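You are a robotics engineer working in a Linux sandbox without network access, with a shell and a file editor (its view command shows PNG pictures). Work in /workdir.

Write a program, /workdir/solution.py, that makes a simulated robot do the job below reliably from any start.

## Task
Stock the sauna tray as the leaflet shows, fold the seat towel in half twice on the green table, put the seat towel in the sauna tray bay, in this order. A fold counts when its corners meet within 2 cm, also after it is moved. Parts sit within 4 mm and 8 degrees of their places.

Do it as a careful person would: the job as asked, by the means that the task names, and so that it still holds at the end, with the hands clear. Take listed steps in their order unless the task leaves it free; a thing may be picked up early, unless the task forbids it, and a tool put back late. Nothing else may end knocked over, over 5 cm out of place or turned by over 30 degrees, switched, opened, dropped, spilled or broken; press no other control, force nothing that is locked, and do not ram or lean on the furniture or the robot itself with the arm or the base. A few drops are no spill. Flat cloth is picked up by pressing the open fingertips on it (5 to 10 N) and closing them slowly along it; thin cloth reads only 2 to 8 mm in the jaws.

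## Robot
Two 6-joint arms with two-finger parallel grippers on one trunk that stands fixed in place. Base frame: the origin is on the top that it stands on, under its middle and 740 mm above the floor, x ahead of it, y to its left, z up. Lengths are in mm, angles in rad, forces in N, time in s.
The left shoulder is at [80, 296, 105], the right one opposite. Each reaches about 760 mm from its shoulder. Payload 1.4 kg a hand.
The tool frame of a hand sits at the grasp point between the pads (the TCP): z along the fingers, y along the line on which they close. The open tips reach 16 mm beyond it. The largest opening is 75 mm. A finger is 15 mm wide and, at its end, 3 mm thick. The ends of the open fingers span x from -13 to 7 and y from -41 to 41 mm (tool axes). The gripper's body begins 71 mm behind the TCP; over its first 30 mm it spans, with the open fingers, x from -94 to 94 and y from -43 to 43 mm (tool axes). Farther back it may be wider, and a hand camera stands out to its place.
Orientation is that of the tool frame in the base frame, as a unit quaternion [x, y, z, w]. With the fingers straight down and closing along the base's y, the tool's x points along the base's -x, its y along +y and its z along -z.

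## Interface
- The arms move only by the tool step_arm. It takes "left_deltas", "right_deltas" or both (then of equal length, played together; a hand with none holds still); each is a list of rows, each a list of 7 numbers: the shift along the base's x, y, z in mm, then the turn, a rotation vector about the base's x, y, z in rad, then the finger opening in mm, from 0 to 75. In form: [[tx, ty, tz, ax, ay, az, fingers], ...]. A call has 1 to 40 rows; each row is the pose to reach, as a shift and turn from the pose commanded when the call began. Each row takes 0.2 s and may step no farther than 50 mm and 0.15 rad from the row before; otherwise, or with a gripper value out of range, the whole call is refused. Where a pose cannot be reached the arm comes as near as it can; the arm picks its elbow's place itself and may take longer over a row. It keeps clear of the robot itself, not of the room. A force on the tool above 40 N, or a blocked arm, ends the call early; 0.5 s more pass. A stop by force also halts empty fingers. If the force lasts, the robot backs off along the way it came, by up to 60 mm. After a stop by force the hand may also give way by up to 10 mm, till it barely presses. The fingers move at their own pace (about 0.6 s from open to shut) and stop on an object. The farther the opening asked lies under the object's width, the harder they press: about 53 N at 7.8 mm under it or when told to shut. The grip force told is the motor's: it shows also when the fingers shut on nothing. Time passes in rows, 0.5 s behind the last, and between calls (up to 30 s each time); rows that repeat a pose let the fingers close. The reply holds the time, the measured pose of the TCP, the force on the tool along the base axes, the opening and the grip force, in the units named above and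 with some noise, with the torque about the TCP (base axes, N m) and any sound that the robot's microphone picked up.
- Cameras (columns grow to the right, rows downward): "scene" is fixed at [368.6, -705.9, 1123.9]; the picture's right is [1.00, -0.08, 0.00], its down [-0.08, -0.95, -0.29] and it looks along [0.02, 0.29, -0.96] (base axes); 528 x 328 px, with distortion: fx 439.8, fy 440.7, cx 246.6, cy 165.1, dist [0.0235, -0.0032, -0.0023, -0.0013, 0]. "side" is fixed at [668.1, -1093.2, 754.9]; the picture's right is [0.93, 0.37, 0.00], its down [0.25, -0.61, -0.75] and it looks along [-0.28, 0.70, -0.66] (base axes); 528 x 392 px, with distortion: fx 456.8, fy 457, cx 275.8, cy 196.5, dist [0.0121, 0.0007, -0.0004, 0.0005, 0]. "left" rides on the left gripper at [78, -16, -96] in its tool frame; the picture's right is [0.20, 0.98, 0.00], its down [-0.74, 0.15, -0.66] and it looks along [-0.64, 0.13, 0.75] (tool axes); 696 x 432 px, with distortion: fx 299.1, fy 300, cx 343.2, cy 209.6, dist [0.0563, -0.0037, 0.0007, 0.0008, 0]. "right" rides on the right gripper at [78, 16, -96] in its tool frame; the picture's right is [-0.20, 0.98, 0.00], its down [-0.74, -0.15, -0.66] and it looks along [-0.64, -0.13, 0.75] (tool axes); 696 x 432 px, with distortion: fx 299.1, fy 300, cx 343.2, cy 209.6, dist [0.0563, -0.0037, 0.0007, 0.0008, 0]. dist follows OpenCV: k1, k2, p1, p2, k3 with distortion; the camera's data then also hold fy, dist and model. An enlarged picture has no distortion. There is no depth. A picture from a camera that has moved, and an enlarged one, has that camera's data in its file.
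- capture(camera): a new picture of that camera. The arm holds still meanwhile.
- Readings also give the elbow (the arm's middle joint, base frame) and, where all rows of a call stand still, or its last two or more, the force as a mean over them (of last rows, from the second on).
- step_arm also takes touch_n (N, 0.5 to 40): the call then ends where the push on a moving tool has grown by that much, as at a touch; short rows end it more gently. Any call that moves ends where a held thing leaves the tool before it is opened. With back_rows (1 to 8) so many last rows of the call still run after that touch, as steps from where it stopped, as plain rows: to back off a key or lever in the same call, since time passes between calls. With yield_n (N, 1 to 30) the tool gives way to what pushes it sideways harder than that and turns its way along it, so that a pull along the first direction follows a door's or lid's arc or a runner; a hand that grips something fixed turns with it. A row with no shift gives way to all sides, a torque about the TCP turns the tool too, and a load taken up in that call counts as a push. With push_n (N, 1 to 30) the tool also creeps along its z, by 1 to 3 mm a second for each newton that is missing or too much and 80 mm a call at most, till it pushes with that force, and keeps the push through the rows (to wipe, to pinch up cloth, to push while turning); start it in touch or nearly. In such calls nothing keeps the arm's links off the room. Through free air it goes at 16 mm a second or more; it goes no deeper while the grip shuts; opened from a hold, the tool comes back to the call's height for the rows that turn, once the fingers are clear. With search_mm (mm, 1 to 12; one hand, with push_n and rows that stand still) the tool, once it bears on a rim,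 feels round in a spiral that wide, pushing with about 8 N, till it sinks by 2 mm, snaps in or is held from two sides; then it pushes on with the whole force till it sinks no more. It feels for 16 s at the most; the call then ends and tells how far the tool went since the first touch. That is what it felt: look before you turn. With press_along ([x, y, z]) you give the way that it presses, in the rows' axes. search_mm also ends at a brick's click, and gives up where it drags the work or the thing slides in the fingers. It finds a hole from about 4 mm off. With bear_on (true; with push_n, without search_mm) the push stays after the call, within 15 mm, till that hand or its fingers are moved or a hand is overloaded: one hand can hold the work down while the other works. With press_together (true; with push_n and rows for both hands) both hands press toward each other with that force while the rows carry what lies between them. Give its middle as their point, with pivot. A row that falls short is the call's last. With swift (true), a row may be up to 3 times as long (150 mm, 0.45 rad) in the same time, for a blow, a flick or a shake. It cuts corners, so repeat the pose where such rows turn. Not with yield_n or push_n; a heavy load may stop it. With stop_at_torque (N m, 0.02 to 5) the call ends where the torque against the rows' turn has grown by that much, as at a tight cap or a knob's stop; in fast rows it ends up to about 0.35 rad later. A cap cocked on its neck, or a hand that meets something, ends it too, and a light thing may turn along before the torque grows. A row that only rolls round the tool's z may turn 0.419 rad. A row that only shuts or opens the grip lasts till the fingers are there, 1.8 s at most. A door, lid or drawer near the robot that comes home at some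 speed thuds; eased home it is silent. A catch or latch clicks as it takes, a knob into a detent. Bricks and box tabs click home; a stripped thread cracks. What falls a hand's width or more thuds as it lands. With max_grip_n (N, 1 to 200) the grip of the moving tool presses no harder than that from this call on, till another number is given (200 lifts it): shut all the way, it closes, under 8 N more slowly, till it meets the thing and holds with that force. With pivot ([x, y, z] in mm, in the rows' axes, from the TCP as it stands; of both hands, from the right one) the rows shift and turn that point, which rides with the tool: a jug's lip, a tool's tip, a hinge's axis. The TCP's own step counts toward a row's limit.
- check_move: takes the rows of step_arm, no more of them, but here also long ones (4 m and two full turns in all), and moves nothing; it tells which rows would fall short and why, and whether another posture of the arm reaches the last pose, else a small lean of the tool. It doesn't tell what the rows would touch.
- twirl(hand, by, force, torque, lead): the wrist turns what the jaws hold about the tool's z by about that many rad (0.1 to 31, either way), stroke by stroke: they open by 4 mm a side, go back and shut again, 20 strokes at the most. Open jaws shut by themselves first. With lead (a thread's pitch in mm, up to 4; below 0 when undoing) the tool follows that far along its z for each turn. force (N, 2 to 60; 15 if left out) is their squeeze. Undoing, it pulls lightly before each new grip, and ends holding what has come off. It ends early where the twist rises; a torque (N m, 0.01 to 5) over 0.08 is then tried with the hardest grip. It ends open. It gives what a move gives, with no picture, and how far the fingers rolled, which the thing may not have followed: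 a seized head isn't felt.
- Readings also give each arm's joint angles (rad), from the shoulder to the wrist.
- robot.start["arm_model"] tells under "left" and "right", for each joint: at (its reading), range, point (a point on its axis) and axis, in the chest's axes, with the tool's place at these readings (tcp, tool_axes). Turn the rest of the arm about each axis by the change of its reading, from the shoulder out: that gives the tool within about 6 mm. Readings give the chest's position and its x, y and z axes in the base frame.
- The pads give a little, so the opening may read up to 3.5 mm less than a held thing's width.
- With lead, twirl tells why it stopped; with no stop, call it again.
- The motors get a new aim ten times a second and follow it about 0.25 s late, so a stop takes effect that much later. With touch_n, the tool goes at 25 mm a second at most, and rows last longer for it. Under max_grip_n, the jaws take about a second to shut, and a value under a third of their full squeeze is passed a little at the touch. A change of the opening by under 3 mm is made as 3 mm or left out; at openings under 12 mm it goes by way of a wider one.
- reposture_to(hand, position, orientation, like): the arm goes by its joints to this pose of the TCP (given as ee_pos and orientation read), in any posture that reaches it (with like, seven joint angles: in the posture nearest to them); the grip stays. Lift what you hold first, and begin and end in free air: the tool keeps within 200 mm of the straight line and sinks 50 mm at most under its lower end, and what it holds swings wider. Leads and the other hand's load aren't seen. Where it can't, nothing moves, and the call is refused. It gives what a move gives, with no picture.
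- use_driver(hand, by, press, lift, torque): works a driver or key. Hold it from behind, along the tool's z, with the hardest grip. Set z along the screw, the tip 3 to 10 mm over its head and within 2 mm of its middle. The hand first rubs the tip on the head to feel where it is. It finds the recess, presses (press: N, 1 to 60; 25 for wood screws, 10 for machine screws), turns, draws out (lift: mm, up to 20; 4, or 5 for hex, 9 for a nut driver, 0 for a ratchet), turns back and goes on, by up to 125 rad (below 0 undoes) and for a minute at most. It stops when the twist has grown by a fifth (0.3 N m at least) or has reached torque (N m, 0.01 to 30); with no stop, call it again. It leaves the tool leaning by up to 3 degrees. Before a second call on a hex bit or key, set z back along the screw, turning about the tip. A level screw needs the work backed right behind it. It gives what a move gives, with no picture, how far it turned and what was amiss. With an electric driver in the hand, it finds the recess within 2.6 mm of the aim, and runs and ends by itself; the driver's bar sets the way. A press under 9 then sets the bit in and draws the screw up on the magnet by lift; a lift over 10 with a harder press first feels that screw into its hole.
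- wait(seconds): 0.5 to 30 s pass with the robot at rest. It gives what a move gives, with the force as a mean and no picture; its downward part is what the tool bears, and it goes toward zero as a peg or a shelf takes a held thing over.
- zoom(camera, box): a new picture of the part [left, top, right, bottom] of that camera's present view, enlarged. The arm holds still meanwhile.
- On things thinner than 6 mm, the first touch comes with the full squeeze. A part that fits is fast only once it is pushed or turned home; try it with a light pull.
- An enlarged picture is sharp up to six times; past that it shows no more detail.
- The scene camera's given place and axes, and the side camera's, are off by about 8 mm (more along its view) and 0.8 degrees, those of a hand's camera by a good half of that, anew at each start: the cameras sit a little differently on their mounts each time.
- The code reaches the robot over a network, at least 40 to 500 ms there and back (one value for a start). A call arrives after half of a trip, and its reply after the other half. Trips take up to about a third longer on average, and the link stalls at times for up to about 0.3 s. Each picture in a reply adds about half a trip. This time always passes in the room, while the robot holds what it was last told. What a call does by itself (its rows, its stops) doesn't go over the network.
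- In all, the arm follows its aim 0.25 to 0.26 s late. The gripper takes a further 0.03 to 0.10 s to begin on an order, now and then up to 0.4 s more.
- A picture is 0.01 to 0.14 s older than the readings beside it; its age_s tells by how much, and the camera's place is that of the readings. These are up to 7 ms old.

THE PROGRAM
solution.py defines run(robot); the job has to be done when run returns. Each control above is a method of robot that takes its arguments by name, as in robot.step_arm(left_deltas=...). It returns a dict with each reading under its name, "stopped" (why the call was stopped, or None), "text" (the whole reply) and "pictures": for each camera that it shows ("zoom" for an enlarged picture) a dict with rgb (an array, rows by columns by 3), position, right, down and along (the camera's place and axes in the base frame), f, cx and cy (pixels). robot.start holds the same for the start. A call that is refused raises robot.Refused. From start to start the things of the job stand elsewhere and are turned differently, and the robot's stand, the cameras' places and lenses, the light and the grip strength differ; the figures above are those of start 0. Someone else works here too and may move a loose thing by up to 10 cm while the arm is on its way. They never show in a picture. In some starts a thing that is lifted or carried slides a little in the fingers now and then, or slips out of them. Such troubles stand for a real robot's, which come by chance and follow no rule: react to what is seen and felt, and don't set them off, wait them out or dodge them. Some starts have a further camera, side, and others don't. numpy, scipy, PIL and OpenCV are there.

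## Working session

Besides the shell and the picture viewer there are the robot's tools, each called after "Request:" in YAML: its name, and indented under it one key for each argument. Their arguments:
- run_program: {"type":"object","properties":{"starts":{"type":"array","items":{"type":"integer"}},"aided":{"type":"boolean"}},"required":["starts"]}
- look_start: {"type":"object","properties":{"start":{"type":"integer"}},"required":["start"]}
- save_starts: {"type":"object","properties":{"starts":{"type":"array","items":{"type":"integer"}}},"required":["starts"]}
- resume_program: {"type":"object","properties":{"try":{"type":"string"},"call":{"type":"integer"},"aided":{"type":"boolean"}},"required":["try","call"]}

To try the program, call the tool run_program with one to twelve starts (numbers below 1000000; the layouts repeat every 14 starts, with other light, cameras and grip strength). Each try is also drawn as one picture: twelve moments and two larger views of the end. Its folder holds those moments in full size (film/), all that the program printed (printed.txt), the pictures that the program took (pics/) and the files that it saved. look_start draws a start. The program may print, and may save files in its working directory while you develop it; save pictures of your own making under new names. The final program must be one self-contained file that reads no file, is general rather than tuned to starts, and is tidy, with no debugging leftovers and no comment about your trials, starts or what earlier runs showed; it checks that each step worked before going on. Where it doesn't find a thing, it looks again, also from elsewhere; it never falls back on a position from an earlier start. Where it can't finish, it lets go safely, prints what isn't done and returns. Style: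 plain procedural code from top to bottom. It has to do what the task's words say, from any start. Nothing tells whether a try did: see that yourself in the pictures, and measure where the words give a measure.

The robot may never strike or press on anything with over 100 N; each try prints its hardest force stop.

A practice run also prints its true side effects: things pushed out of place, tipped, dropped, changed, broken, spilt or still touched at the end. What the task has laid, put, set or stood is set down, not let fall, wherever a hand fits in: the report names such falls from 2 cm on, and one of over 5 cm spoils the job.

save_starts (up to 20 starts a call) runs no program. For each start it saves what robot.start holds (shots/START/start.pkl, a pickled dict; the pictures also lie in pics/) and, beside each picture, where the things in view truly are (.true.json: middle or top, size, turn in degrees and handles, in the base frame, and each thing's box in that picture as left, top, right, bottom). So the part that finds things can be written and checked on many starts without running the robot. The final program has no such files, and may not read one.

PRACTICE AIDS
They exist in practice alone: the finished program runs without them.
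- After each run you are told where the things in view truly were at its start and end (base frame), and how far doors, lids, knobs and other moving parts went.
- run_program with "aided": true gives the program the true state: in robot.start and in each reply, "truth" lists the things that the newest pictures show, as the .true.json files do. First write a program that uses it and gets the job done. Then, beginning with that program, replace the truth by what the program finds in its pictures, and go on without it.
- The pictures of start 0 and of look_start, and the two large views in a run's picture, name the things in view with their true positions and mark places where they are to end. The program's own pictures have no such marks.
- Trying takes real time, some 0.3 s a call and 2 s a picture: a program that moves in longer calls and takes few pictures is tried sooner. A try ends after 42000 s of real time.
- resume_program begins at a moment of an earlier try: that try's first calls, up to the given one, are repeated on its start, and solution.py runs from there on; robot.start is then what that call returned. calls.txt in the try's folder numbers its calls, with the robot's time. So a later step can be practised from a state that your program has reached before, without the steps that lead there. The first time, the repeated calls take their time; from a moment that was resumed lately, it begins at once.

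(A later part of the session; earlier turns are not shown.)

Request:
run_program:
  starts: [308,309,310,311,312,313,314]

```text
start 308: the program ran to its end; ended at 1028 s after 519 calls; force stops 0; side effects: none; picture: runs/089_start308/film.png
truly, at the start (base frame, mm): tar shampoo bottle middle [446.0, -172.0, 57.0], turned 150.0 degrees; lotion bottle middle [362.0, -381.0, 52.0], turned -80.0 degrees; birch scent bottle middle [277.0, -473.0, 49.0], turned 8.0 degrees; sauna honey bottle middle [161.0, -324.0, 40.0], turned -136.0 degrees; tar soap bar middle [194.0, -393.0, 35.0], turned -39.0 degrees; sauna sand timer middle [464.0, -266.0, 9.0], turned -49.0 degrees; nail brush middle [276.0, -357.0, 43.0], turned 11.0 degrees; pumice stone middle [342.0, -276.0, 38.0], turned -110.0 degrees; seat towel middle [214.0, -137.0, 21.0], its own corners [[191.0, -116.0, 3.0], [102.0, -80.0, 6.0], [129.0, -212.0, 8.0], [345.0, -72.0, 3.0]], 27% lying open; green table top [375.0, -191.0, 0.0], turned -45.0 degrees; sauna tray bay top [541.0, -463.0, 5.0], turned -45.0 degrees; sauna tray middle [502.0, -502.0, 15.0], turned -45.0 degrees
truly, at the end (base frame, mm): tar shampoo bottle middle [466.0, -674.0, 63.0], turned 90.0 degrees; lotion bottle middle [332.0, -538.0, 58.0], turned -111.0 degrees; birch scent bottle middle [420.0, -629.0, 55.0], turned -97.0 degrees; sauna honey bottle middle [377.0, -586.0, 46.0], turned -33.0 degrees; tar soap bar middle [506.0, -627.0, 41.0], turned -45.0 degrees; sauna sand timer middle [459.0, -581.0, 71.0], turned -45.0 degrees; nail brush middle [417.0, -541.0, 49.0], turned -45.0 degrees; pumice stone middle [373.0, -498.0, 44.0], turned 135.0 degrees; seat towel middle [529.0,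 -452.0, 18.0], its own corners [[546.0, -574.0, 20.0], [542.0, -574.0, 12.0], [533.0, -572.0, 9.0], [528.0, -579.0, 32.0]], 26% lying open; green table top [375.0, -191.0, 0.0], turned -45.0 degrees; sauna tray bay top [541.0, -463.0, 5.0], turned -45.0 degrees
The tray is stocked, and the folded towel lies in its bay.

start 309: the program ran to its end; ended at 964 s after 494 calls; force stops 0; side effects: none; picture: runs/089_start309/film.png
truly, at the start (base frame, mm): tar shampoo bottle middle [466.0, -176.0, 57.0], turned 115.0 degrees; lotion bottle middle [417.0, -241.0, 52.0], turned -8.0 degrees; birch scent bottle middle [280.0, -426.0, 49.0], turned 175.0 degrees; sauna honey bottle middle [140.0, -359.0, 40.0], turned -57.0 degrees; tar soap bar middle [357.0, -401.0, 35.0], turned -115.0 degrees; sauna sand timer middle [437.0, -313.0, 9.0], turned -37.0 degrees; nail brush middle [351.0, -314.0, 43.0], turned 159.0 degrees; pumice stone middle [233.0, -380.0, 38.0], turned -74.0 degrees; seat towel middle [233.0, -166.0, 21.0], its own corners [[197.0, -155.0, 3.0], [108.0, -168.0, 4.0], [208.0, -282.0, 5.0], [326.0, -29.0, 3.0]], 29% lying open; green table top [375.0, -191.0, 0.0], turned -45.0 degrees; sauna tray bay top [541.0, -463.0, 5.0], turned -45.0 degrees; sauna tray middle [502.0, -502.0, 15.0], turned -45.0 degrees
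truly, at the end (base frame, mm): tar shampoo bottle middle [467.0, -675.0, 63.0], turned 54.0 degrees; lotion bottle middle [331.0, -539.0, 58.0], turned -55.0 degrees; birch scent bottle middle [421.0, -631.0, 55.0], turned -157.0 degrees; sauna honey bottle middle [377.0, -586.0, 46.0], turned 49.0 degrees; tar soap bar middle [506.0, -630.0, 41.0], turned 136.0 degrees; sauna sand timer middle [459.0, -581.0, 71.0], turned -45.0 degrees; nail brush middle [418.0, -540.0, 49.0], turned -45.0 degrees; pumice stone middle [374.0, -496.0, 44.0], turned -45.0 degrees; seat towel middle [531.0, -459.0, 18.0], its own corners [[547.0, -585.0, 20.0], [544.0, -586.0, 14.0], [539.0, -580.0, 9.0], [534.0, -579.0, 30.0]], 26% lying open; green table top [375.0, -191.0, 0.0], turned -45.0 degrees; sauna tray bay top [541.0, -463.0, 5.0], turned -45.0 degrees
The tray is stocked, and the folded towel lies in its bay.

start 310: the program ran to its end; ended at 929 s after 526 calls; force stops 0; side effects: none; picture: runs/089_start310/film.png
truly, at the start (base frame, mm): tar shampoo bottle middle [453.0, -198.0, 57.0], turned -25.0 degrees; lotion bottle middle [154.0, -330.0, 52.0], turned 131.0 degrees; birch scent bottle middle [250.0, -316.0, 49.0], turned -47.0 degrees; sauna honey bottle middle [179.0, -428.0, 40.0], turned -138.0 degrees; tar soap bar middle [300.0, -375.0, 35.0], turned 103.0 degrees; sauna sand timer middle [482.0, -267.0, 9.0], turned -44.0 degrees; nail brush middle [354.0, -253.0, 43.0], turned -136.0 degrees; pumice stone middle [242.0, -461.0, 38.0], turned 78.0 degrees; seat towel middle [217.0, -139.0, 21.0], its own corners [[182.0, -137.0, 3.0], [99.0, -172.0, 3.0], [236.0, -263.0, 3.0], [270.0, 8.0, 3.0]], 29% lying open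; green table top [375.0, -191.0, 0.0], turned -45.0 degrees; sauna tray bay top [541.0, -463.0, 5.0], turned -45.0 degrees; sauna tray middle [502.0, -502.0, 15.0], turned -45.0 degrees
truly, at the end (base frame, mm): tar shampoo bottle middle [466.0, -675.0, 63.0], turned -72.0 degrees; lotion bottle middle [332.0, -538.0, 58.0], turned 38.0 degrees; birch scent bottle middle [422.0, -630.0, 55.0], turned 147.0 degrees; sauna honey bottle middle [377.0, -584.0, 46.0], turned 117.0 degrees; tar soap bar middle [505.0, -629.0, 41.0], turned 135.0 degrees; sauna sand timer middle [458.0, -582.0, 71.0], turned -45.0 degrees; nail brush middle [418.0, -539.0, 49.0], turned -45.0 degrees; pumice stone middle [373.0, -496.0, 44.0], turned 135.0 degrees; seat towel middle [535.0, -459.0, 18.0], its own corners [[538.0, -586.0, 19.0], [533.0, -585.0, 14.0], [530.0, -578.0, 9.0], [525.0, -577.0, 29.0]], 26% lying open; green table top [375.0, -191.0, 0.0], turned -45.0 degrees; sauna tray bay top [541.0, -463.0, 5.0], turned -45.0 degrees
Trying again: the nail brush has slid in the fingers.
Trying again: the sand timer is no longer where it was.
The tray is stocked, and the folded towel lies in its bay.

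start 311: the program ran to its end; ended at 977 s after 511 calls; force stops 0; side effects: none; picture: runs/089_start311/film.png
truly, at the start (base frame, mm): tar shampoo bottle middle [389.0, -237.0, 57.0], turned 175.0 degrees; lotion bottle middle [214.0, -383.0, 52.0], turned 178.0 degrees; birch scent bottle middle [288.0, -411.0, 49.0], turned -101.0 degrees; sauna honey bottle middle [158.0, -332.0, 40.0], turned 169.0 degrees; tar soap bar middle [381.0, -367.0, 35.0], turned 99.0 degrees; sauna sand timer middle [453.0, -283.0, 9.0], turned -45.0 degrees; nail brush middle [314.0, -304.0, 43.0], turned -63.0 degrees; pumice stone middle [256.0, -505.0, 38.0], turned 50.0 degrees; seat towel middle [253.0, -141.0, 22.0], its own corners [[225.0, -122.0, 3.0], [132.0, -112.0, 5.0], [191.0, -238.0, 6.0], [366.0, -44.0, 3.0]], 27% lying open; green table top [375.0, -191.0, 0.0], turned -45.0 degrees; sauna tray bay top [541.0, -463.0, 5.0], turned -45.0 degrees; sauna tray middle [502.0, -502.0, 15.0], turned -45.0 degrees
truly, at the end (base frame, mm): tar shampoo bottle middle [466.0, -675.0, 63.0], turned 131.0 degrees; lotion bottle middle [330.0, -539.0, 58.0], turned 166.0 degrees; birch scent bottle middle [421.0, -629.0, 55.0], turned 3.0 degrees; sauna honey bottle middle [377.0, -586.0, 46.0], turned 4.0 degrees; tar soap bar middle [506.0, -628.0, 41.0], turned 135.0 degrees; sauna sand timer middle [459.0, -581.0, 71.0], turned -45.0 degrees; nail brush middle [418.0, -542.0, 49.0], turned -45.0 degrees; pumice stone middle [373.0, -497.0, 44.0], turned 135.0 degrees; seat towel middle [535.0, -456.0, 17.0], its own corners [[539.0, -583.0, 19.0], [535.0, -584.0, 14.0], [528.0, -575.0, 9.0], [530.0, -574.0, 29.0]], 27% lying open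; green table top [375.0, -191.0, 0.0], turned -45.0 degrees; sauna tray bay top [541.0, -463.0, 5.0], turned -45.0 degrees
The tray is stocked, and the folded towel lies in its bay.

start 312: the program ran to its end; ended at 1324 s after 689 calls; force stops 0; side effects: none; picture: runs/089_start312/film.png
truly, at the start (base frame, mm): tar shampoo bottle middle [276.0, -354.0, 57.0], turned 41.0 degrees; lotion bottle middle [181.0, -398.0, 52.0], turned 44.0 degrees; birch scent bottle middle [251.0, -510.0, 49.0], turned -149.0 degrees; sauna honey bottle middle [205.0, -336.0, 40.0], turned -26.0 degrees; tar soap bar middle [345.0, -394.0, 35.0], turned 67.0 degrees; sauna sand timer middle [434.0, -319.0, 9.0], turned -55.0 degrees; nail brush middle [361.0, -245.0, 43.0], turned -32.0 degrees; pumice stone middle [414.0, -196.0, 38.0], turned -63.0 degrees; seat towel middle [245.0, -123.0, 20.0], its own corners [[211.0, -122.0, 3.0], [119.0, -150.0, 8.0], [253.0, -246.0, 3.0], [328.0, 33.0, 3.0]], 31% lying open; green table top [375.0, -191.0, 0.0], turned -45.0 degrees; sauna tray bay top [541.0, -463.0, 5.0], turned -45.0 degrees; sauna tray middle [502.0, -502.0, 15.0], turned -45.0 degrees; leaflet middle [789.0, -281.0, 133.0], turned -49.0 degrees
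truly, at the end (base frame, mm): tar shampoo bottle middle [466.0, -676.0, 63.0], turned 40.0 degrees; lotion bottle middle [330.0, -537.0, 58.0], turned 58.0 degrees; birch scent bottle middle [423.0, -629.0, 55.0], turned 151.0 degrees; sauna honey bottle middle [376.0, -584.0, 46.0], turned -75.0 degrees; tar soap bar middle [505.0, -629.0, 41.0], turned -45.0 degrees; sauna sand timer middle [459.0, -581.0, 71.0], turned -45.0 degrees; nail brush middle [417.0, -541.0, 49.0], turned -46.0 degrees; pumice stone middle [373.0, -496.0, 44.0], turned -46.0 degrees; seat towel middle [530.0, -457.0, 18.0], its own corners [[541.0, -582.0, 17.0], [539.0, -584.0, 9.0], [526.0, -575.0, 9.0], [528.0, -577.0, 25.0]], 26% lying open; green table top [375.0, -191.0, 0.0], turned -45.0 degrees; sauna tray bay top [541.0, -463.0, 5.0], turned -45.0 degrees
Trying again: the pumice stone is no longer where it was.
Trying again: the soap slipped in the fingers.
Trying again: the soap slipped in the fingers.
Trying again: the sand timer slipped in the fingers.
Trying again: the honey bottle slipped in the fingers.
The tray is stocked, and the folded towel lies in its bay.

start 313: the program ran to its end; ended at 1275 s after 576 calls; force stops 0; side effects: none; picture: runs/089_start313/film.png
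truly, at the start (base frame, mm): tar shampoo bottle middle [388.0, -264.0, 57.0], turned -25.0 degrees; lotion bottle middle [365.0, -385.0, 52.0], turned -46.0 degrees; birch scent bottle middle [437.0, -216.0, 49.0], turned 81.0 degrees; sauna honey bottle middle [242.0, -450.0, 40.0], turned 152.0 degrees; tar soap bar middle [311.0, -420.0, 35.0], turned -40.0 degrees; sauna sand timer middle [450.0, -310.0, 9.0], turned -46.0 degrees; nail brush middle [344.0, -304.0, 43.0], turned 30.0 degrees; pumice stone middle [219.0, -338.0, 38.0], turned 52.0 degrees; seat towel middle [266.0, -129.0, 20.0], its own corners [[229.0, -116.0, 3.0], [138.0, -130.0, 7.0], [237.0, -246.0, 4.0], [341.0, -3.0, 3.0]], 28% lying open; green table top [375.0, -191.0, 0.0], turned -45.0 degrees; sauna tray bay top [541.0, -463.0, 5.0], turned -45.0 degrees; sauna tray middle [502.0, -502.0, 15.0], turned -45.0 degrees
truly, at the end (base frame, mm): tar shampoo bottle middle [467.0, -676.0, 63.0], turned -55.0 degrees; lotion bottle middle [331.0, -538.0, 58.0], turned -77.0 degrees; birch scent bottle middle [424.0, -630.0, 55.0], turned -175.0 degrees; sauna honey bottle middle [378.0, -587.0, 46.0], turned -164.0 degrees; tar soap bar middle [507.0, -628.0, 41.0], turned 135.0 degrees; sauna sand timer middle [460.0, -582.0, 71.0], turned -45.0 degrees; nail brush middle [419.0, -543.0, 49.0], turned -46.0 degrees; pumice stone middle [374.0, -498.0, 44.0], turned -45.0 degrees; seat towel middle [532.0, -458.0, 17.0], its own corners [[549.0, -584.0, 17.0], [543.0, -585.0, 10.0], [530.0, -577.0, 9.0], [528.0, -580.0, 25.0]], 27% lying open; green table top [375.0, -191.0, 0.0], turned -45.0 degrees; sauna tray bay top [542.0, -463.0, 5.0], turned -45.0 degrees
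Trying again: the soap slipped in the fingers.
The tray is stocked, and the folded towel lies in its bay.

start 314: the program ran to its end; ended at 1066 s after 492 calls; force stops 0; side effects: none; picture: runs/089_start314/film.png
truly, at the start (base frame, mm): tar shampoo bottle middle [371.0, -255.0, 57.0], turned -62.0 degrees; lotion bottle middle [395.0, -372.0, 52.0], turned 45.0 degrees; birch scent bottle middle [248.0, -354.0, 49.0], turned -20.0 degrees; sauna honey bottle middle [198.0, -441.0, 40.0], turned 47.0 degrees; tar soap bar middle [298.0, -384.0, 35.0], turned 28.0 degrees; sauna sand timer middle [476.0, -253.0, 9.0], turned -35.0 degrees; nail brush middle [330.0, -333.0, 43.0], turned -30.0 degrees; pumice stone middle [159.0, -283.0, 38.0], turned -147.0 degrees; seat towel middle [230.0, -108.0, 20.0], its own corners [[192.0, -101.0, 3.0], [103.0, -118.0, 4.0], [221.0, -235.0, 4.0], [339.0, 27.0, 3.0]], 32% lying open; green table top [375.0, -191.0, 0.0], turned -45.0 degrees; sauna tray bay top [541.0, -463.0, 5.0], turned -45.0 degrees; sauna tray middle [502.0, -502.0, 15.0], turned -45.0 degrees; leaflet middle [778.0, -270.0, 133.0], turned -44.0 degrees
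truly, at the end (base frame, mm): tar shampoo bottle middle [465.0, -675.0, 63.0], turned -93.0 degrees; lotion bottle middle [332.0, -538.0, 58.0], turned 15.0 degrees; birch scent bottle middle [421.0, -629.0, 55.0], turned 144.0 degrees; sauna honey bottle middle [379.0, -585.0, 46.0], turned -60.0 degrees; tar soap bar middle [506.0, -628.0, 41.0], turned -45.0 degrees; sauna sand timer middle [459.0, -582.0, 71.0], turned -46.0 degrees; nail brush middle [417.0, -540.0, 49.0], turned -46.0 degrees; pumice stone middle [373.0, -495.0, 44.0], turned 135.0 degrees; seat towel middle [532.0, -460.0, 18.0], its own corners [[541.0, -586.0, 21.0], [538.0, -587.0, 13.0], [527.0, -579.0, 9.0], [529.0, -581.0, 26.0]], 26% lying open; green table top [375.0, -191.0, 0.0], turned -45.0 degrees; sauna tray bay top [541.0, -463.0, 5.0], turned -45.0 degrees
The tray is stocked, and the folded towel lies in its bay.
```

```bash
cd /workdir && cat dev/src/*.py | cmp - solution.py && echo same && wc -l solution.py && ls && ls runs 2>/dev/null | tail -3; free -m
```

```text
same
2700 solution.py
dev
pics
runs
shots
solution.py
start0
tmp
089_start312
089_start313
089_start314
               total        used        free      shared  buff/cache   available
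Mem:            3984         376        3612          13         240        3608
Swap:              0           0           0
```

Request:
run_program:
  starts: [315,316,317,318,319,320,321]

```text
start 315: the program ran to its end; ended at 827 s after 455 calls; force stops 0; side effects: none; picture: runs/090_start315/film.png
truly, at the start (base frame, mm): tar shampoo bottle middle [359.0, -279.0, 57.0], turned 29.0 degrees; lotion bottle middle [349.0, -385.0, 52.0], turned -66.0 degrees; birch scent bottle middle [234.0, -344.0, 49.0], turned -147.0 degrees; sauna honey bottle middle [148.0, -348.0, 40.0], turned -157.0 degrees; tar soap bar middle [287.0, -465.0, 35.0], turned 36.0 degrees; sauna sand timer middle [446.0, -292.0, 9.0], turned -32.0 degrees; nail brush middle [223.0, -458.0, 43.0], turned 60.0 degrees; pumice stone middle [261.0, -387.0, 38.0], turned 59.0 degrees; seat towel middle [279.0, -169.0, 21.0], its own corners [[249.0, -160.0, 3.0], [154.0, -158.0, 5.0], [246.0, -286.0, 5.0], [402.0, -49.0, 3.0]], 30% lying open; green table top [375.0, -191.0, 0.0], turned -45.0 degrees; sauna tray bay top [541.0, -463.0, 5.0], turned -45.0 degrees; sauna tray middle [502.0, -502.0, 15.0], turned -45.0 degrees
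truly, at the end (base frame, mm): tar shampoo bottle middle [467.0, -675.0, 63.0], turned 14.0 degrees; lotion bottle middle [331.0, -537.0, 58.0], turned -97.0 degrees; birch scent bottle middle [420.0, -629.0, 55.0], turned 109.0 degrees; sauna honey bottle middle [378.0, -585.0, 46.0], turned 111.0 degrees; tar soap bar middle [506.0, -629.0, 41.0], turned -45.0 degrees; sauna sand timer middle [459.0, -580.0, 71.0], turned -45.0 degrees; nail brush middle [418.0, -542.0, 49.0], turned -45.0 degrees; pumice stone middle [372.0, -496.0, 44.0], turned 135.0 degrees; seat towel middle [531.0, -454.0, 18.0], its own corners [[535.0, -577.0, 18.0], [535.0, -582.0, 11.0], [522.0, -574.0, 9.0], [529.0, -573.0, 26.0]], 26% lying open; green table top [375.0, -191.0, 0.0], turned -45.0 degrees; sauna tray bay top [541.0, -463.0, 5.0], turned -45.0 degrees
The tray is stocked, and the folded towel lies in its bay.

start 316: the program ran to its end; ended at 1008 s after 487 calls; force stops 0; side effects: none; picture: runs/090_start316/film.png
truly, at the start (base frame, mm): tar shampoo bottle middle [317.0, -431.0, 57.0], turned 14.0 degrees; lotion bottle middle [381.0, -381.0, 52.0], turned -130.0 degrees; birch scent bottle middle [232.0, -488.0, 49.0], turned -176.0 degrees; sauna honey bottle middle [282.0, -367.0, 40.0], turned -59.0 degrees; tar soap bar middle [173.0, -437.0, 35.0], turned 120.0 degrees; sauna sand timer middle [458.0, -277.0, 9.0], turned -51.0 degrees; nail brush middle [403.0, -198.0, 43.0], turned -158.0 degrees; pumice stone middle [154.0, -278.0, 38.0], turned 53.0 degrees; seat towel middle [223.0, -124.0, 20.0], its own corners [[189.0, -124.0, 3.0], [96.0, -152.0, 8.0], [230.0, -249.0, 3.0], [311.0, 32.0, 3.0]], 31% lying open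; green table top [375.0, -191.0, 0.0], turned -45.0 degrees; sauna tray bay top [541.0, -463.0, 5.0], turned -45.0 degrees; sauna tray middle [502.0, -502.0, 15.0], turned -45.0 degrees; leaflet middle [717.0, -275.0, 133.0], turned -43.0 degrees
truly, at the end (base frame, mm): tar shampoo bottle middle [466.0, -675.0, 63.0], turned -2.0 degrees; lotion bottle middle [332.0, -538.0, 58.0], turned -162.0 degrees; birch scent bottle middle [421.0, -630.0, 55.0], turned 18.0 degrees; sauna honey bottle middle [375.0, -585.0, 46.0], turned -119.0 degrees; tar soap bar middle [506.0, -627.0, 41.0], turned -45.0 degrees; sauna sand timer middle [459.0, -580.0, 71.0], turned -45.0 degrees; nail brush middle [418.0, -540.0, 49.0], turned -45.0 degrees; pumice stone middle [374.0, -496.0, 44.0], turned -46.0 degrees; seat towel middle [530.0, -462.0, 18.0], its own corners [[539.0, -583.0, 20.0], [550.0, -587.0, 9.0], [538.0, -576.0, 9.0], [535.0, -582.0, 27.0]], 26% lying open; green table top [375.0, -191.0, 0.0], turned -45.0 degrees; sauna tray bay top [541.0, -463.0, 5.0], turned -45.0 degrees
The tray is stocked, and the folded towel lies in its bay.

start 317: the program ran to its end; ended at 1183 s after 575 calls; force stops 0; side effects: none; picture: runs/090_start317/film.png
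truly, at the start (base frame, mm): tar shampoo bottle middle [397.0, -239.0, 57.0], turned 113.0 degrees; lotion bottle middle [373.0, -379.0, 52.0], turned -59.0 degrees; birch scent bottle middle [272.0, -360.0, 49.0], turned -129.0 degrees; sauna honey bottle middle [160.0, -397.0, 40.0], turned -115.0 degrees; tar soap bar middle [319.0, -405.0, 35.0], turned -28.0 degrees; sauna sand timer middle [459.0, -298.0, 9.0], turned -41.0 degrees; nail brush middle [357.0, -283.0, 43.0], turned -65.0 degrees; pumice stone middle [205.0, -317.0, 38.0], turned 137.0 degrees; seat towel middle [283.0, -120.0, 21.0], its own corners [[249.0, -109.0, 3.0], [158.0, -122.0, 5.0], [261.0, -235.0, 5.0], [357.0, 1.0, 3.0]], 28% lying open; green table top [375.0, -191.0, 0.0], turned -45.0 degrees; sauna tray bay top [541.0, -463.0, 5.0], turned -45.0 degrees; sauna tray middle [502.0, -502.0, 15.0], turned -45.0 degrees; leaflet middle [726.0, -247.0, 133.0], turned -36.0 degrees
truly, at the end (base frame, mm): tar shampoo bottle middle [466.0, -676.0, 63.0], turned 83.0 degrees; lotion bottle middle [331.0, -539.0, 58.0], turned -89.0 degrees; birch scent bottle middle [420.0, -630.0, 55.0], turned 5.0 degrees; sauna honey bottle middle [378.0, -585.0, 46.0], turned 93.0 degrees; tar soap bar middle [506.0, -628.0, 41.0], turned -45.0 degrees; sauna sand timer middle [459.0, -581.0, 71.0], turned -45.0 degrees; nail brush middle [418.0, -542.0, 49.0], turned -46.0 degrees; pumice stone middle [374.0, -497.0, 44.0], turned 136.0 degrees; seat towel middle [537.0, -463.0, 18.0], its own corners [[547.0, -589.0, 19.0], [543.0, -590.0, 14.0], [534.0, -583.0, 9.0], [531.0, -582.0, 25.0]], 27% lying open; green table top [375.0, -191.0, 0.0], turned -45.0 degrees; sauna tray bay top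 [541.0, -463.0, 5.0], turned -45.0 degrees
Trying again: the sand timer slipped in the fingers.
The tray is stocked, and the folded towel lies in its bay.

start 318: the program ran to its end; ended at 856 s after 453 calls; force stops 0; side effects: none; picture: runs/090_start318/film.png
truly, at the start (base frame, mm): tar shampoo bottle middle [376.0, -264.0, 57.0], turned 66.0 degrees; lotion bottle middle [357.0, -399.0, 52.0], turned -63.0 degrees; birch scent bottle middle [216.0, -346.0, 49.0], turned -41.0 degrees; sauna honey bottle middle [273.0, -443.0, 40.0], turned 39.0 degrees; tar soap bar middle [231.0, -405.0, 35.0], turned 30.0 degrees; sauna sand timer middle [463.0, -269.0, 9.0], turned -42.0 degrees; nail brush middle [391.0, -353.0, 43.0], turned 93.0 degrees; pumice stone middle [172.0, -389.0, 38.0], turned 58.0 degrees; seat towel middle [230.0, -118.0, 22.0], its own corners [[203.0, -99.0, 3.0], [110.0, -88.0, 5.0], [171.0, -218.0, 5.0], [370.0, -20.0, 3.0]], 29% lying open; green table top [375.0, -191.0, 0.0], turned -45.0 degrees; sauna tray bay top [541.0, -463.0, 5.0], turned -45.0 degrees; sauna tray middle [502.0, -502.0, 15.0], turned -45.0 degrees
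truly, at the end (base frame, mm): tar shampoo bottle middle [465.0, -675.0, 63.0], turned 35.0 degrees; lotion bottle middle [332.0, -538.0, 58.0], turned -92.0 degrees; birch scent bottle middle [421.0, -631.0, 55.0], turned 18.0 degrees; sauna honey bottle middle [375.0, -584.0, 46.0], turned 53.0 degrees; tar soap bar middle [505.0, -627.0, 41.0], turned -45.0 degrees; sauna sand timer middle [458.0, -581.0, 71.0], turned -45.0 degrees; nail brush middle [418.0, -542.0, 49.0], turned -45.0 degrees; pumice stone middle [372.0, -497.0, 44.0], turned 135.0 degrees; seat towel middle [534.0, -459.0, 18.0], its own corners [[544.0, -584.0, 20.0], [542.0, -586.0, 11.0], [529.0, -578.0, 9.0], [531.0, -578.0, 27.0]], 26% lying open; green table top [375.0, -191.0, 0.0], turned -45.0 degrees; sauna tray bay top [541.0, -463.0, 5.0], turned -45.0 degrees
The tray is stocked, and the folded towel lies in its bay.

start 319: the program ran to its end; ended at 938 s after 469 calls; force stops 0; side effects: none; picture: runs/090_start319/film.png
truly, at the start (base frame, mm): tar shampoo bottle middle [280.0, -460.0, 57.0], turned -133.0 degrees; lotion bottle middle [419.0, -204.0, 52.0], turned -52.0 degrees; birch scent bottle middle [304.0, -328.0, 49.0], turned 95.0 degrees; sauna honey bottle middle [175.0, -342.0, 40.0], turned 51.0 degrees; tar soap bar middle [350.0, -264.0, 35.0], turned -135.0 degrees; sauna sand timer middle [374.0, -346.0, 9.0], turned -49.0 degrees; nail brush middle [199.0, -427.0, 43.0], turned -88.0 degrees; pumice stone middle [234.0, -389.0, 38.0], turned -64.0 degrees; seat towel middle [276.0, -142.0, 21.0], its own corners [[243.0, -131.0, 3.0], [152.0, -144.0, 4.0], [249.0, -253.0, 4.0], [352.0, -19.0, 3.0]], 28% lying open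; green table top [375.0, -191.0, 0.0], turned -45.0 degrees; sauna tray bay top [541.0, -463.0, 5.0], turned -45.0 degrees; sauna tray middle [502.0, -502.0, 15.0], turned -45.0 degrees
truly, at the end (base frame, mm): tar shampoo bottle middle [466.0, -675.0, 63.0], turned -148.0 degrees; lotion bottle middle [331.0, -537.0, 58.0], turned -85.0 degrees; birch scent bottle middle [422.0, -630.0, 55.0], turned -86.0 degrees; sauna honey bottle middle [379.0, -585.0, 46.0], turned -40.0 degrees; tar soap bar middle [506.0, -628.0, 41.0], turned 135.0 degrees; sauna sand timer middle [459.0, -581.0, 71.0], turned -45.0 degrees; nail brush middle [418.0, -540.0, 49.0], turned -45.0 degrees; pumice stone middle [373.0, -497.0, 44.0], turned -45.0 degrees; seat towel middle [530.0, -457.0, 18.0], its own corners [[535.0, -582.0, 20.0], [538.0, -585.0, 10.0], [525.0, -577.0, 9.0], [532.0, -577.0, 31.0]], 26% lying open; green table top [375.0, -191.0, 0.0], turned -45.0 degrees; sauna tray bay top [541.0, -463.0, 5.0], turned -45.0 degrees
The tray is stocked, and the folded towel lies in its bay.

start 320: the program ran to its end; ended at 1165 s after 544 calls; force stops 0; side effects: none; picture: runs/090_start320/film.png
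truly, at the start (base frame, mm): tar shampoo bottle middle [381.0, -262.0, 57.0], turned -43.0 degrees; lotion bottle middle [256.0, -347.0, 52.0], turned -31.0 degrees; birch scent bottle middle [262.0, -477.0, 49.0], turned -61.0 degrees; sauna honey bottle middle [157.0, -282.0, 40.0], turned -98.0 degrees; tar soap bar middle [334.0, -365.0, 35.0], turned -176.0 degrees; sauna sand timer middle [437.0, -307.0, 9.0], turned -49.0 degrees; nail brush middle [402.0, -199.0, 43.0], turned -82.0 degrees; pumice stone middle [128.0, -384.0, 38.0], turned 112.0 degrees; seat towel middle [240.0, -164.0, 21.0], its own corners [[210.0, -152.0, 3.0], [114.0, -163.0, 6.0], [216.0, -281.0, 4.0], [318.0, -46.0, 3.0]], 28% lying open; green table top [375.0, -191.0, 0.0], turned -45.0 degrees; sauna tray bay top [541.0, -463.0, 5.0], turned -45.0 degrees; sauna tray middle [502.0, -502.0, 15.0], turned -45.0 degrees; leaflet middle [726.0, -233.0, 133.0], turned -46.0 degrees
truly, at the end (base frame, mm): tar shampoo bottle middle [467.0, -674.0, 63.0], turned -87.0 degrees; lotion bottle middle [331.0, -539.0, 58.0], turned -59.0 degrees; birch scent bottle middle [420.0, -629.0, 55.0], turned -165.0 degrees; sauna honey bottle middle [376.0, -585.0, 46.0], turned 171.0 degrees; tar soap bar middle [506.0, -628.0, 41.0], turned 135.0 degrees; sauna sand timer middle [459.0, -581.0, 71.0], turned -45.0 degrees; nail brush middle [417.0, -542.0, 49.0], turned -45.0 degrees; pumice stone middle [373.0, -495.0, 44.0], turned 135.0 degrees; seat towel middle [534.0, -459.0, 18.0], its own corners [[541.0, -584.0, 20.0], [542.0, -585.0, 14.0], [535.0, -577.0, 9.0], [534.0, -579.0, 30.0]], 26% lying open; green table top [375.0, -191.0, 0.0], turned -45.0 degrees; sauna tray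 bay top [541.0, -463.0, 5.0], turned -45.0 degrees
Trying again: the hand has no way to take the honey bottle where it was.
The tray is stocked, and the folded towel lies in its bay.

start 321: the program ran to its end; ended at 1049 s after 481 calls; force stops 0; side effects: none; picture: runs/090_start321/film.png
truly, at the start (base frame, mm): tar shampoo bottle middle [446.0, -171.0, 57.0], turned -172.0 degrees; lotion bottle middle [266.0, -372.0, 52.0], turned -109.0 degrees; birch scent bottle middle [258.0, -497.0, 49.0], turned 87.0 degrees; sauna honey bottle middle [221.0, -420.0, 40.0], turned -56.0 degrees; tar soap bar middle [302.0, -447.0, 35.0], turned -28.0 degrees; sauna sand timer middle [441.0, -292.0, 9.0], turned -46.0 degrees; nail brush middle [399.0, -223.0, 43.0], turned -173.0 degrees; pumice stone middle [377.0, -371.0, 38.0], turned -64.0 degrees; seat towel middle [232.0, -166.0, 21.0], its own corners [[199.0, -159.0, 3.0], [106.0, -171.0, 4.0], [215.0, -284.0, 6.0], [327.0, -31.0, 3.0]], 29% lying open; green table top [375.0, -191.0, 0.0], turned -45.0 degrees; sauna tray bay top [541.0, -463.0, 5.0], turned -45.0 degrees; sauna tray middle [502.0, -502.0, 15.0], turned -45.0 degrees
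truly, at the end (base frame, mm): tar shampoo bottle middle [466.0, -675.0, 63.0], turned 144.0 degrees; lotion bottle middle [331.0, -538.0, 58.0], turned -139.0 degrees; birch scent bottle middle [422.0, -629.0, 55.0], turned 56.0 degrees; sauna honey bottle middle [377.0, -584.0, 46.0], turned -132.0 degrees; tar soap bar middle [506.0, -627.0, 41.0], turned -45.0 degrees; sauna sand timer middle [459.0, -580.0, 71.0], turned -45.0 degrees; nail brush middle [418.0, -542.0, 49.0], turned -45.0 degrees; pumice stone middle [374.0, -496.0, 44.0], turned -45.0 degrees; seat towel middle [526.0, -461.0, 18.0], its own corners [[539.0, -584.0, 19.0], [536.0, -587.0, 13.0], [526.0, -582.0, 9.0], [517.0, -581.0, 27.0]], 26% lying open; green table top [375.0, -191.0, 0.0], turned -45.0 degrees; sauna tray bay top [541.0, -463.0, 5.0], turned -45.0 degrees
The tray is stocked, and the folded towel lies in its bay.
```

```bash
cd /workdir && cat dev/src/95_folding.py
```

```text
# ---------------------------------------------------------------- folding the towel

MIRROR_X, MIRROR_Y = np.diag([-1.0, 1, 1, 1]), np.diag([1.0, -1, 1, 1])
PACKET = TOWEL_SIDES / 2
# Round the second fold, the inner layer gains twice this on the outer one; the first fold shares that out to both its ends.
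GAIN = 12.5


def take_edge(job, corners, yaws):
    """Pinch a corner with each hand in turn, at headings that are given in the edge's frame, and better the corners by the closer looks.

    On a short edge the left hand leans back to make room. Gives the edge's frame and the grips in it.
    """
    ahead = heading(edge_frame(corners)[:3, 0])
    plans = {"left": take_tip(job, "left", corners["left"], ahead + yaws["left"])}
    if span(corners) < 250:
        draw(job, {"left": [shift(0, 0, 5) @ turning("left", plans["left"].grip, 0.25, 0.5)]}, 10)
    plans["right"] = take_tip(job, "right", corners["right"], ahead + yaws["right"], corners["right"].layers)
    corners.update({hand: plan.tip for hand, plan in plans.items()})
    frame = edge_frame(corners)
    return frame, {hand: inv(frame) @ plan.grip for hand, plan in plans.items()}


def widened(grips, more):
    return {hand: shift(0, -SIDE[hand] * more / 2, 0) @ grip for hand, grip in grips.items()}


def move_edge(job, grips, frames, step=22):
    draw(job, {hand: frames @ grip for hand, grip in grips.items()}, step)


def sight_corners(job, frame, corners):
    """Better the corners at the frame's near end by what each hand's own camera sees."""
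    for hand in SIDE:
        with suppress(Trouble):
            corner = corners_of(towel_outline(job, [look(job, hand)]), frame, -1)[hand]
            if corner.square or corner.merit > (corners[hand].merit if hand in corners else -0.3):
                corners[hand] = corner


def turning(hand, grip, share, tilt):
    """The grip turned a share of the way to facing the other hand, and tipped by tilt or more, both about the fingertips."""
    tips, tilt = grip @ shift(0, 0, TIP_LENGTH), np.maximum(tilt + np.arcsin(grip[2, 0]), 0)
    yaw = share * (SIDE[hand] * np.pi / 2 - heading(-grip[:3, 0]))
    return shift(*tips[:3, 3]) @ turn(2, yaw) @ shift(*-tips[:3, 3]) @ tips @ turn(1, -tilt) @ shift(0, 0, -TIP_LENGTH)


def first_fold(job, corners):
    """Hang the towel by its short edge, lay its lower half across the bench, and bring the edge back over it."""
    picked, grips = take_edge(job, corners, {"left": -2.5, "right": -1.4})
    grips = widened({**grips, "left": turning("left", grips["left"], 0, 0.2)}, 4)
    start, lower = job.bench @ shift(PACKET[0] - 15, 16, 0) @ turn(2, np.pi / 2 - 0.06), {}
    move_edge(job, grips, picked @ shift([20, 40, 30], 0, [90, 220, 400]))
    move_edge(job, grips, blend(picked @ shift(30, 0, 400), start @ shift(-110, -40, 400), 3)[1:], 16)
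    move_edge(job, grips, start @ shift([-80, 40, 210], [-35, 0, 0], [360, 335, 190]), 16)
    sight_corners(job, start, lower)
    move_edge(job, grips, start @ shift([60], 0, [80]), 16)
    sight_corners(job, start, lower)
    if len(lower) < 2 or abs(span(lower) - TOWEL_SIDES[0]) > 22:
        raise Trouble("the towel's lower corners do not lie flat")
    grips = widened({**grips, "left": turning("left", grips["left"], 0, 0.35)}, np.clip(span(lower) - span(corners), -16, 6))
    end = edge_frame(lower) @ shift(0.5, -GAIN, 3 * TOWEL_THICKNESS) @ turn(2, -0.03)
    move_edge(job, grips, end @ shift([30, 0], 0, [30, 13]), 10)
    move_edge(job, grips, end[None], 5)
    let_down(job, {hand: start[:3, :3] @ [1, SIDE[hand], 0] for hand in SIDE})


def swayed(grip, angle):
    return grip @ shift(0, 0, TIP_LENGTH) @ turn(0, angle) @ shift(0, 0, -TIP_LENGTH)


def stroke_out(job, hand, outward):
    """Open the fingers outward, and stroke the packet's upturned edge flat with the inner one, as far as there is room."""
    lengths = np.linspace(5, 55, 11)
    openings, drops = np.interp(lengths, [0, 20, 35, 55], [4, 44, 44, 26]), np.interp(lengths, [20, 30], [0, -6])
    path = within_reach(job, hand, shift(*np.outer(outward[:2], lengths), drops) @ tool_now(job, hand))
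    count = max(np.cumprod(own_clearance(job, hand, path, 40, solids_but(job))[0] > 3).sum(), 3)
    play(job, {hand: path[:count]}, {hand: openings[:count]})
    glide(job, {hand: [shift(0, 0, 50) @ tool_now(job, hand)]}, 14)


def lower_corner(job, end):
    """A frame that stands about at the strip's far right corner, shifted to where the right hand's camera sees that."""
    view = look(job, "right")
    points = apply(inv(end), unproject(view, np.argwhere(towel_mask(job, view)[0])[:, ::-1], 1.6 * TOWEL_THICKNESS))[:, :2]
    points = points[norm(points, axis=1) < 40]
    return end @ shift(*points[(points @ [1, -0.5]).argmax()], 0)


def second_fold(job, near, far):
    """Turn the near half of the strip over onto the far half; the hands turn with the corners, to their own mirror image.

    The right hand's fingers close along the strip, so that its two layers go round the fold without slack.
    Both hands draw the fold taut, towards the lower corner as the right one's camera sees it; that one lets go last.
    """
    picked, grips = take_edge(job, near, {"left": -2.45, "right": np.pi / 2})
    grips, beside = widened(grips, -6), shift(-5, span(near) / 2 - 3, 0)
    end = shift(*far["right"].point[:2], 0) @ turn(2, heading(far["right"].point - near["right"].point))
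    arc = np.array([[0.28, 0.66, 1], [0, 0, 0], [0.24, 0.62, 0.77]])
    turned = {"left": turning("left", grips["left"], np.array([0.35, 0.65, 1]), np.array([0.5, 0.55, 0.6])),
              "right": swayed(grips["right"], [-0.1, -0.25, -0.25])}
    rising = {hand: shift(*arc * (PACKET[0] - grip[0, 3])) @ turned[hand] for hand, grip in grips.items()}
    draw(job, {hand: [*picked @ poses, end @ beside @ MIRROR_X @ poses[1] @ MIRROR_Y] for hand, poses in rising.items()}, 16)
    grips = {"left": shift(0, 1, 0) @ turning("left", grips["left"], 0, 0.38), "right": turned["right"][-1]}
    grips = {hand: MIRROR_X @ grip @ MIRROR_Y for hand, grip in grips.items()}
    move_edge(job, grips, end @ beside @ shift([-58, -36], 0, [70, 54]), 14)
    for stops in (shift([-15, -6], 0, [46, 30]), shift([-2], 0, 23)):
        end = lower_corner(job, end)
        move_edge(job, grips, end @ beside @ stops, 5)
    let_down(job, {"left": end[:3, :3] @ [-1, -1, 0]})
    end = lower_corner(job, end)
    move_edge(job, {"right": grips["right"]}, end @ beside @ shift([-1], 0, 23), 4)
    stroke_out(job, "right", end[:3, 0])


def inspect_fold(job):
    """The near and far corners of the folded towel, if they make a rectangle of the right size."""
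    for edge in towel_outlines(job, 2 * job.folds):
        near, far = corners_of(edge, job.bench, -1), corners_of(edge, job.bench, 1)
        sides = np.array([[norm(far[hand].point - near[hand].point) for hand in SIDE], [span(near), span(far)]])
        if abs(sides.T - TOWEL_SIDES / [job.folds, 2]).max() < 24:
            ahead = turn(2, heading(far["right"].point - near["right"].point))[:3, :3]
            for hand, side in SIDE.items():
                near[hand].inward, far[hand].inward = unit(grid([1, -1], [side], [0])) @ ahead.T
            return near, far
    job.folds = 0
    raise Trouble("the fold is not even")


def fold_towel(job):
    """Make the folds that the towel still lacks. Gives the corner at which its own corners meet."""
    if job.folds == 0:
        first_fold(job, spread(job))
        job.folds = 1
    if job.folds == 1:
        second_fold(job, *inspect_fold(job))
        job.folds = 2
    return inspect_fold(job)[1]["right"]


def check_bay(job):
    """See that the towel covers as much of the bay as it should when folded, and leaves the walls free."""
    view = look(job, "scene", around(TRAY, job.tray, 40))
    cloth = np.float32(view.colour[..., 1] - view.colour[..., 0] > -0.42)
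    floor = grid(*np.outer(BAY_SIZE, np.linspace(-0.49, 0.49, 40)), [20]) + [*BAY_MIDDLE, 0]
    rim = edge_rectangle(*BAY_MIDDLE, TRAY_SIZE[2], *np.add(BAY_SIZE, 4), 5)[:, :3]
    covered = sample(cloth, project(view, apply(job.tray, floor))).mean()
    overhung = sample(cv2.erode(cloth, np.ones((7, 7))), project(view, apply(job.tray, rim[rim[:, 1] > -50]))).mean()
    if not 0.8 < covered * np.prod(BAY_SIZE) / PACKET.prod() < 1.5 or overhung > 0.15:
        raise Trouble("the towel does not lie squarely in the bay")


def pat(job, hand):
    """Press flat the corner that a hand has just let down."""
    above = tool_now(job, hand)
    press_down(job, hand, shift(0, 0, -62) @ above, 14)
    glide(job, {hand: [above]})


def stow(job, corner):
    """Scoop up the corner where the folded towel's layers end, and draw it over the bay's wall to its opposite corner."""
    check_tray(job)
    plan = take_tip(job, "right", corner, heading(corner.inward) - 0.75 * np.pi, 4)
    picked = shift(*plan.tip.point[:2], 0) @ turn(2, heading(plan.tip.inward) - 0.75 * np.pi)
    place = job.tray @ shift(*BAY_MIDDLE + PACKET * [0.5, -0.5] - [14, 2], TRAY_FLOOR)
    grip = inv(picked) @ plan.grip
    move_edge(job, {"right": grip}, picked @ shift([0], -10, 30), 8)
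    grip = tool_at((grip @ shift(0, 0, TIP_LENGTH))[:3, 3] * [1, 1, 0], heading(-grip[:3, 0]), STOW_TILT) @ shift(0, 0, -TIP_LENGTH)
    move_edge(job, {"right": grip}, np.array([picked @ shift(40, -40, 110), *place @ shift([-150, -50], [160, 48], [130, 70])]), 14)
    move_edge(job, {"right": grip}, place @ shift([0], 0, 4 * TOWEL_THICKNESS), 8)
    let_down(job, {"right": place[:3, 1]})
    pat(job, "right")
    park(job, "right")
    check_bay(job)
```

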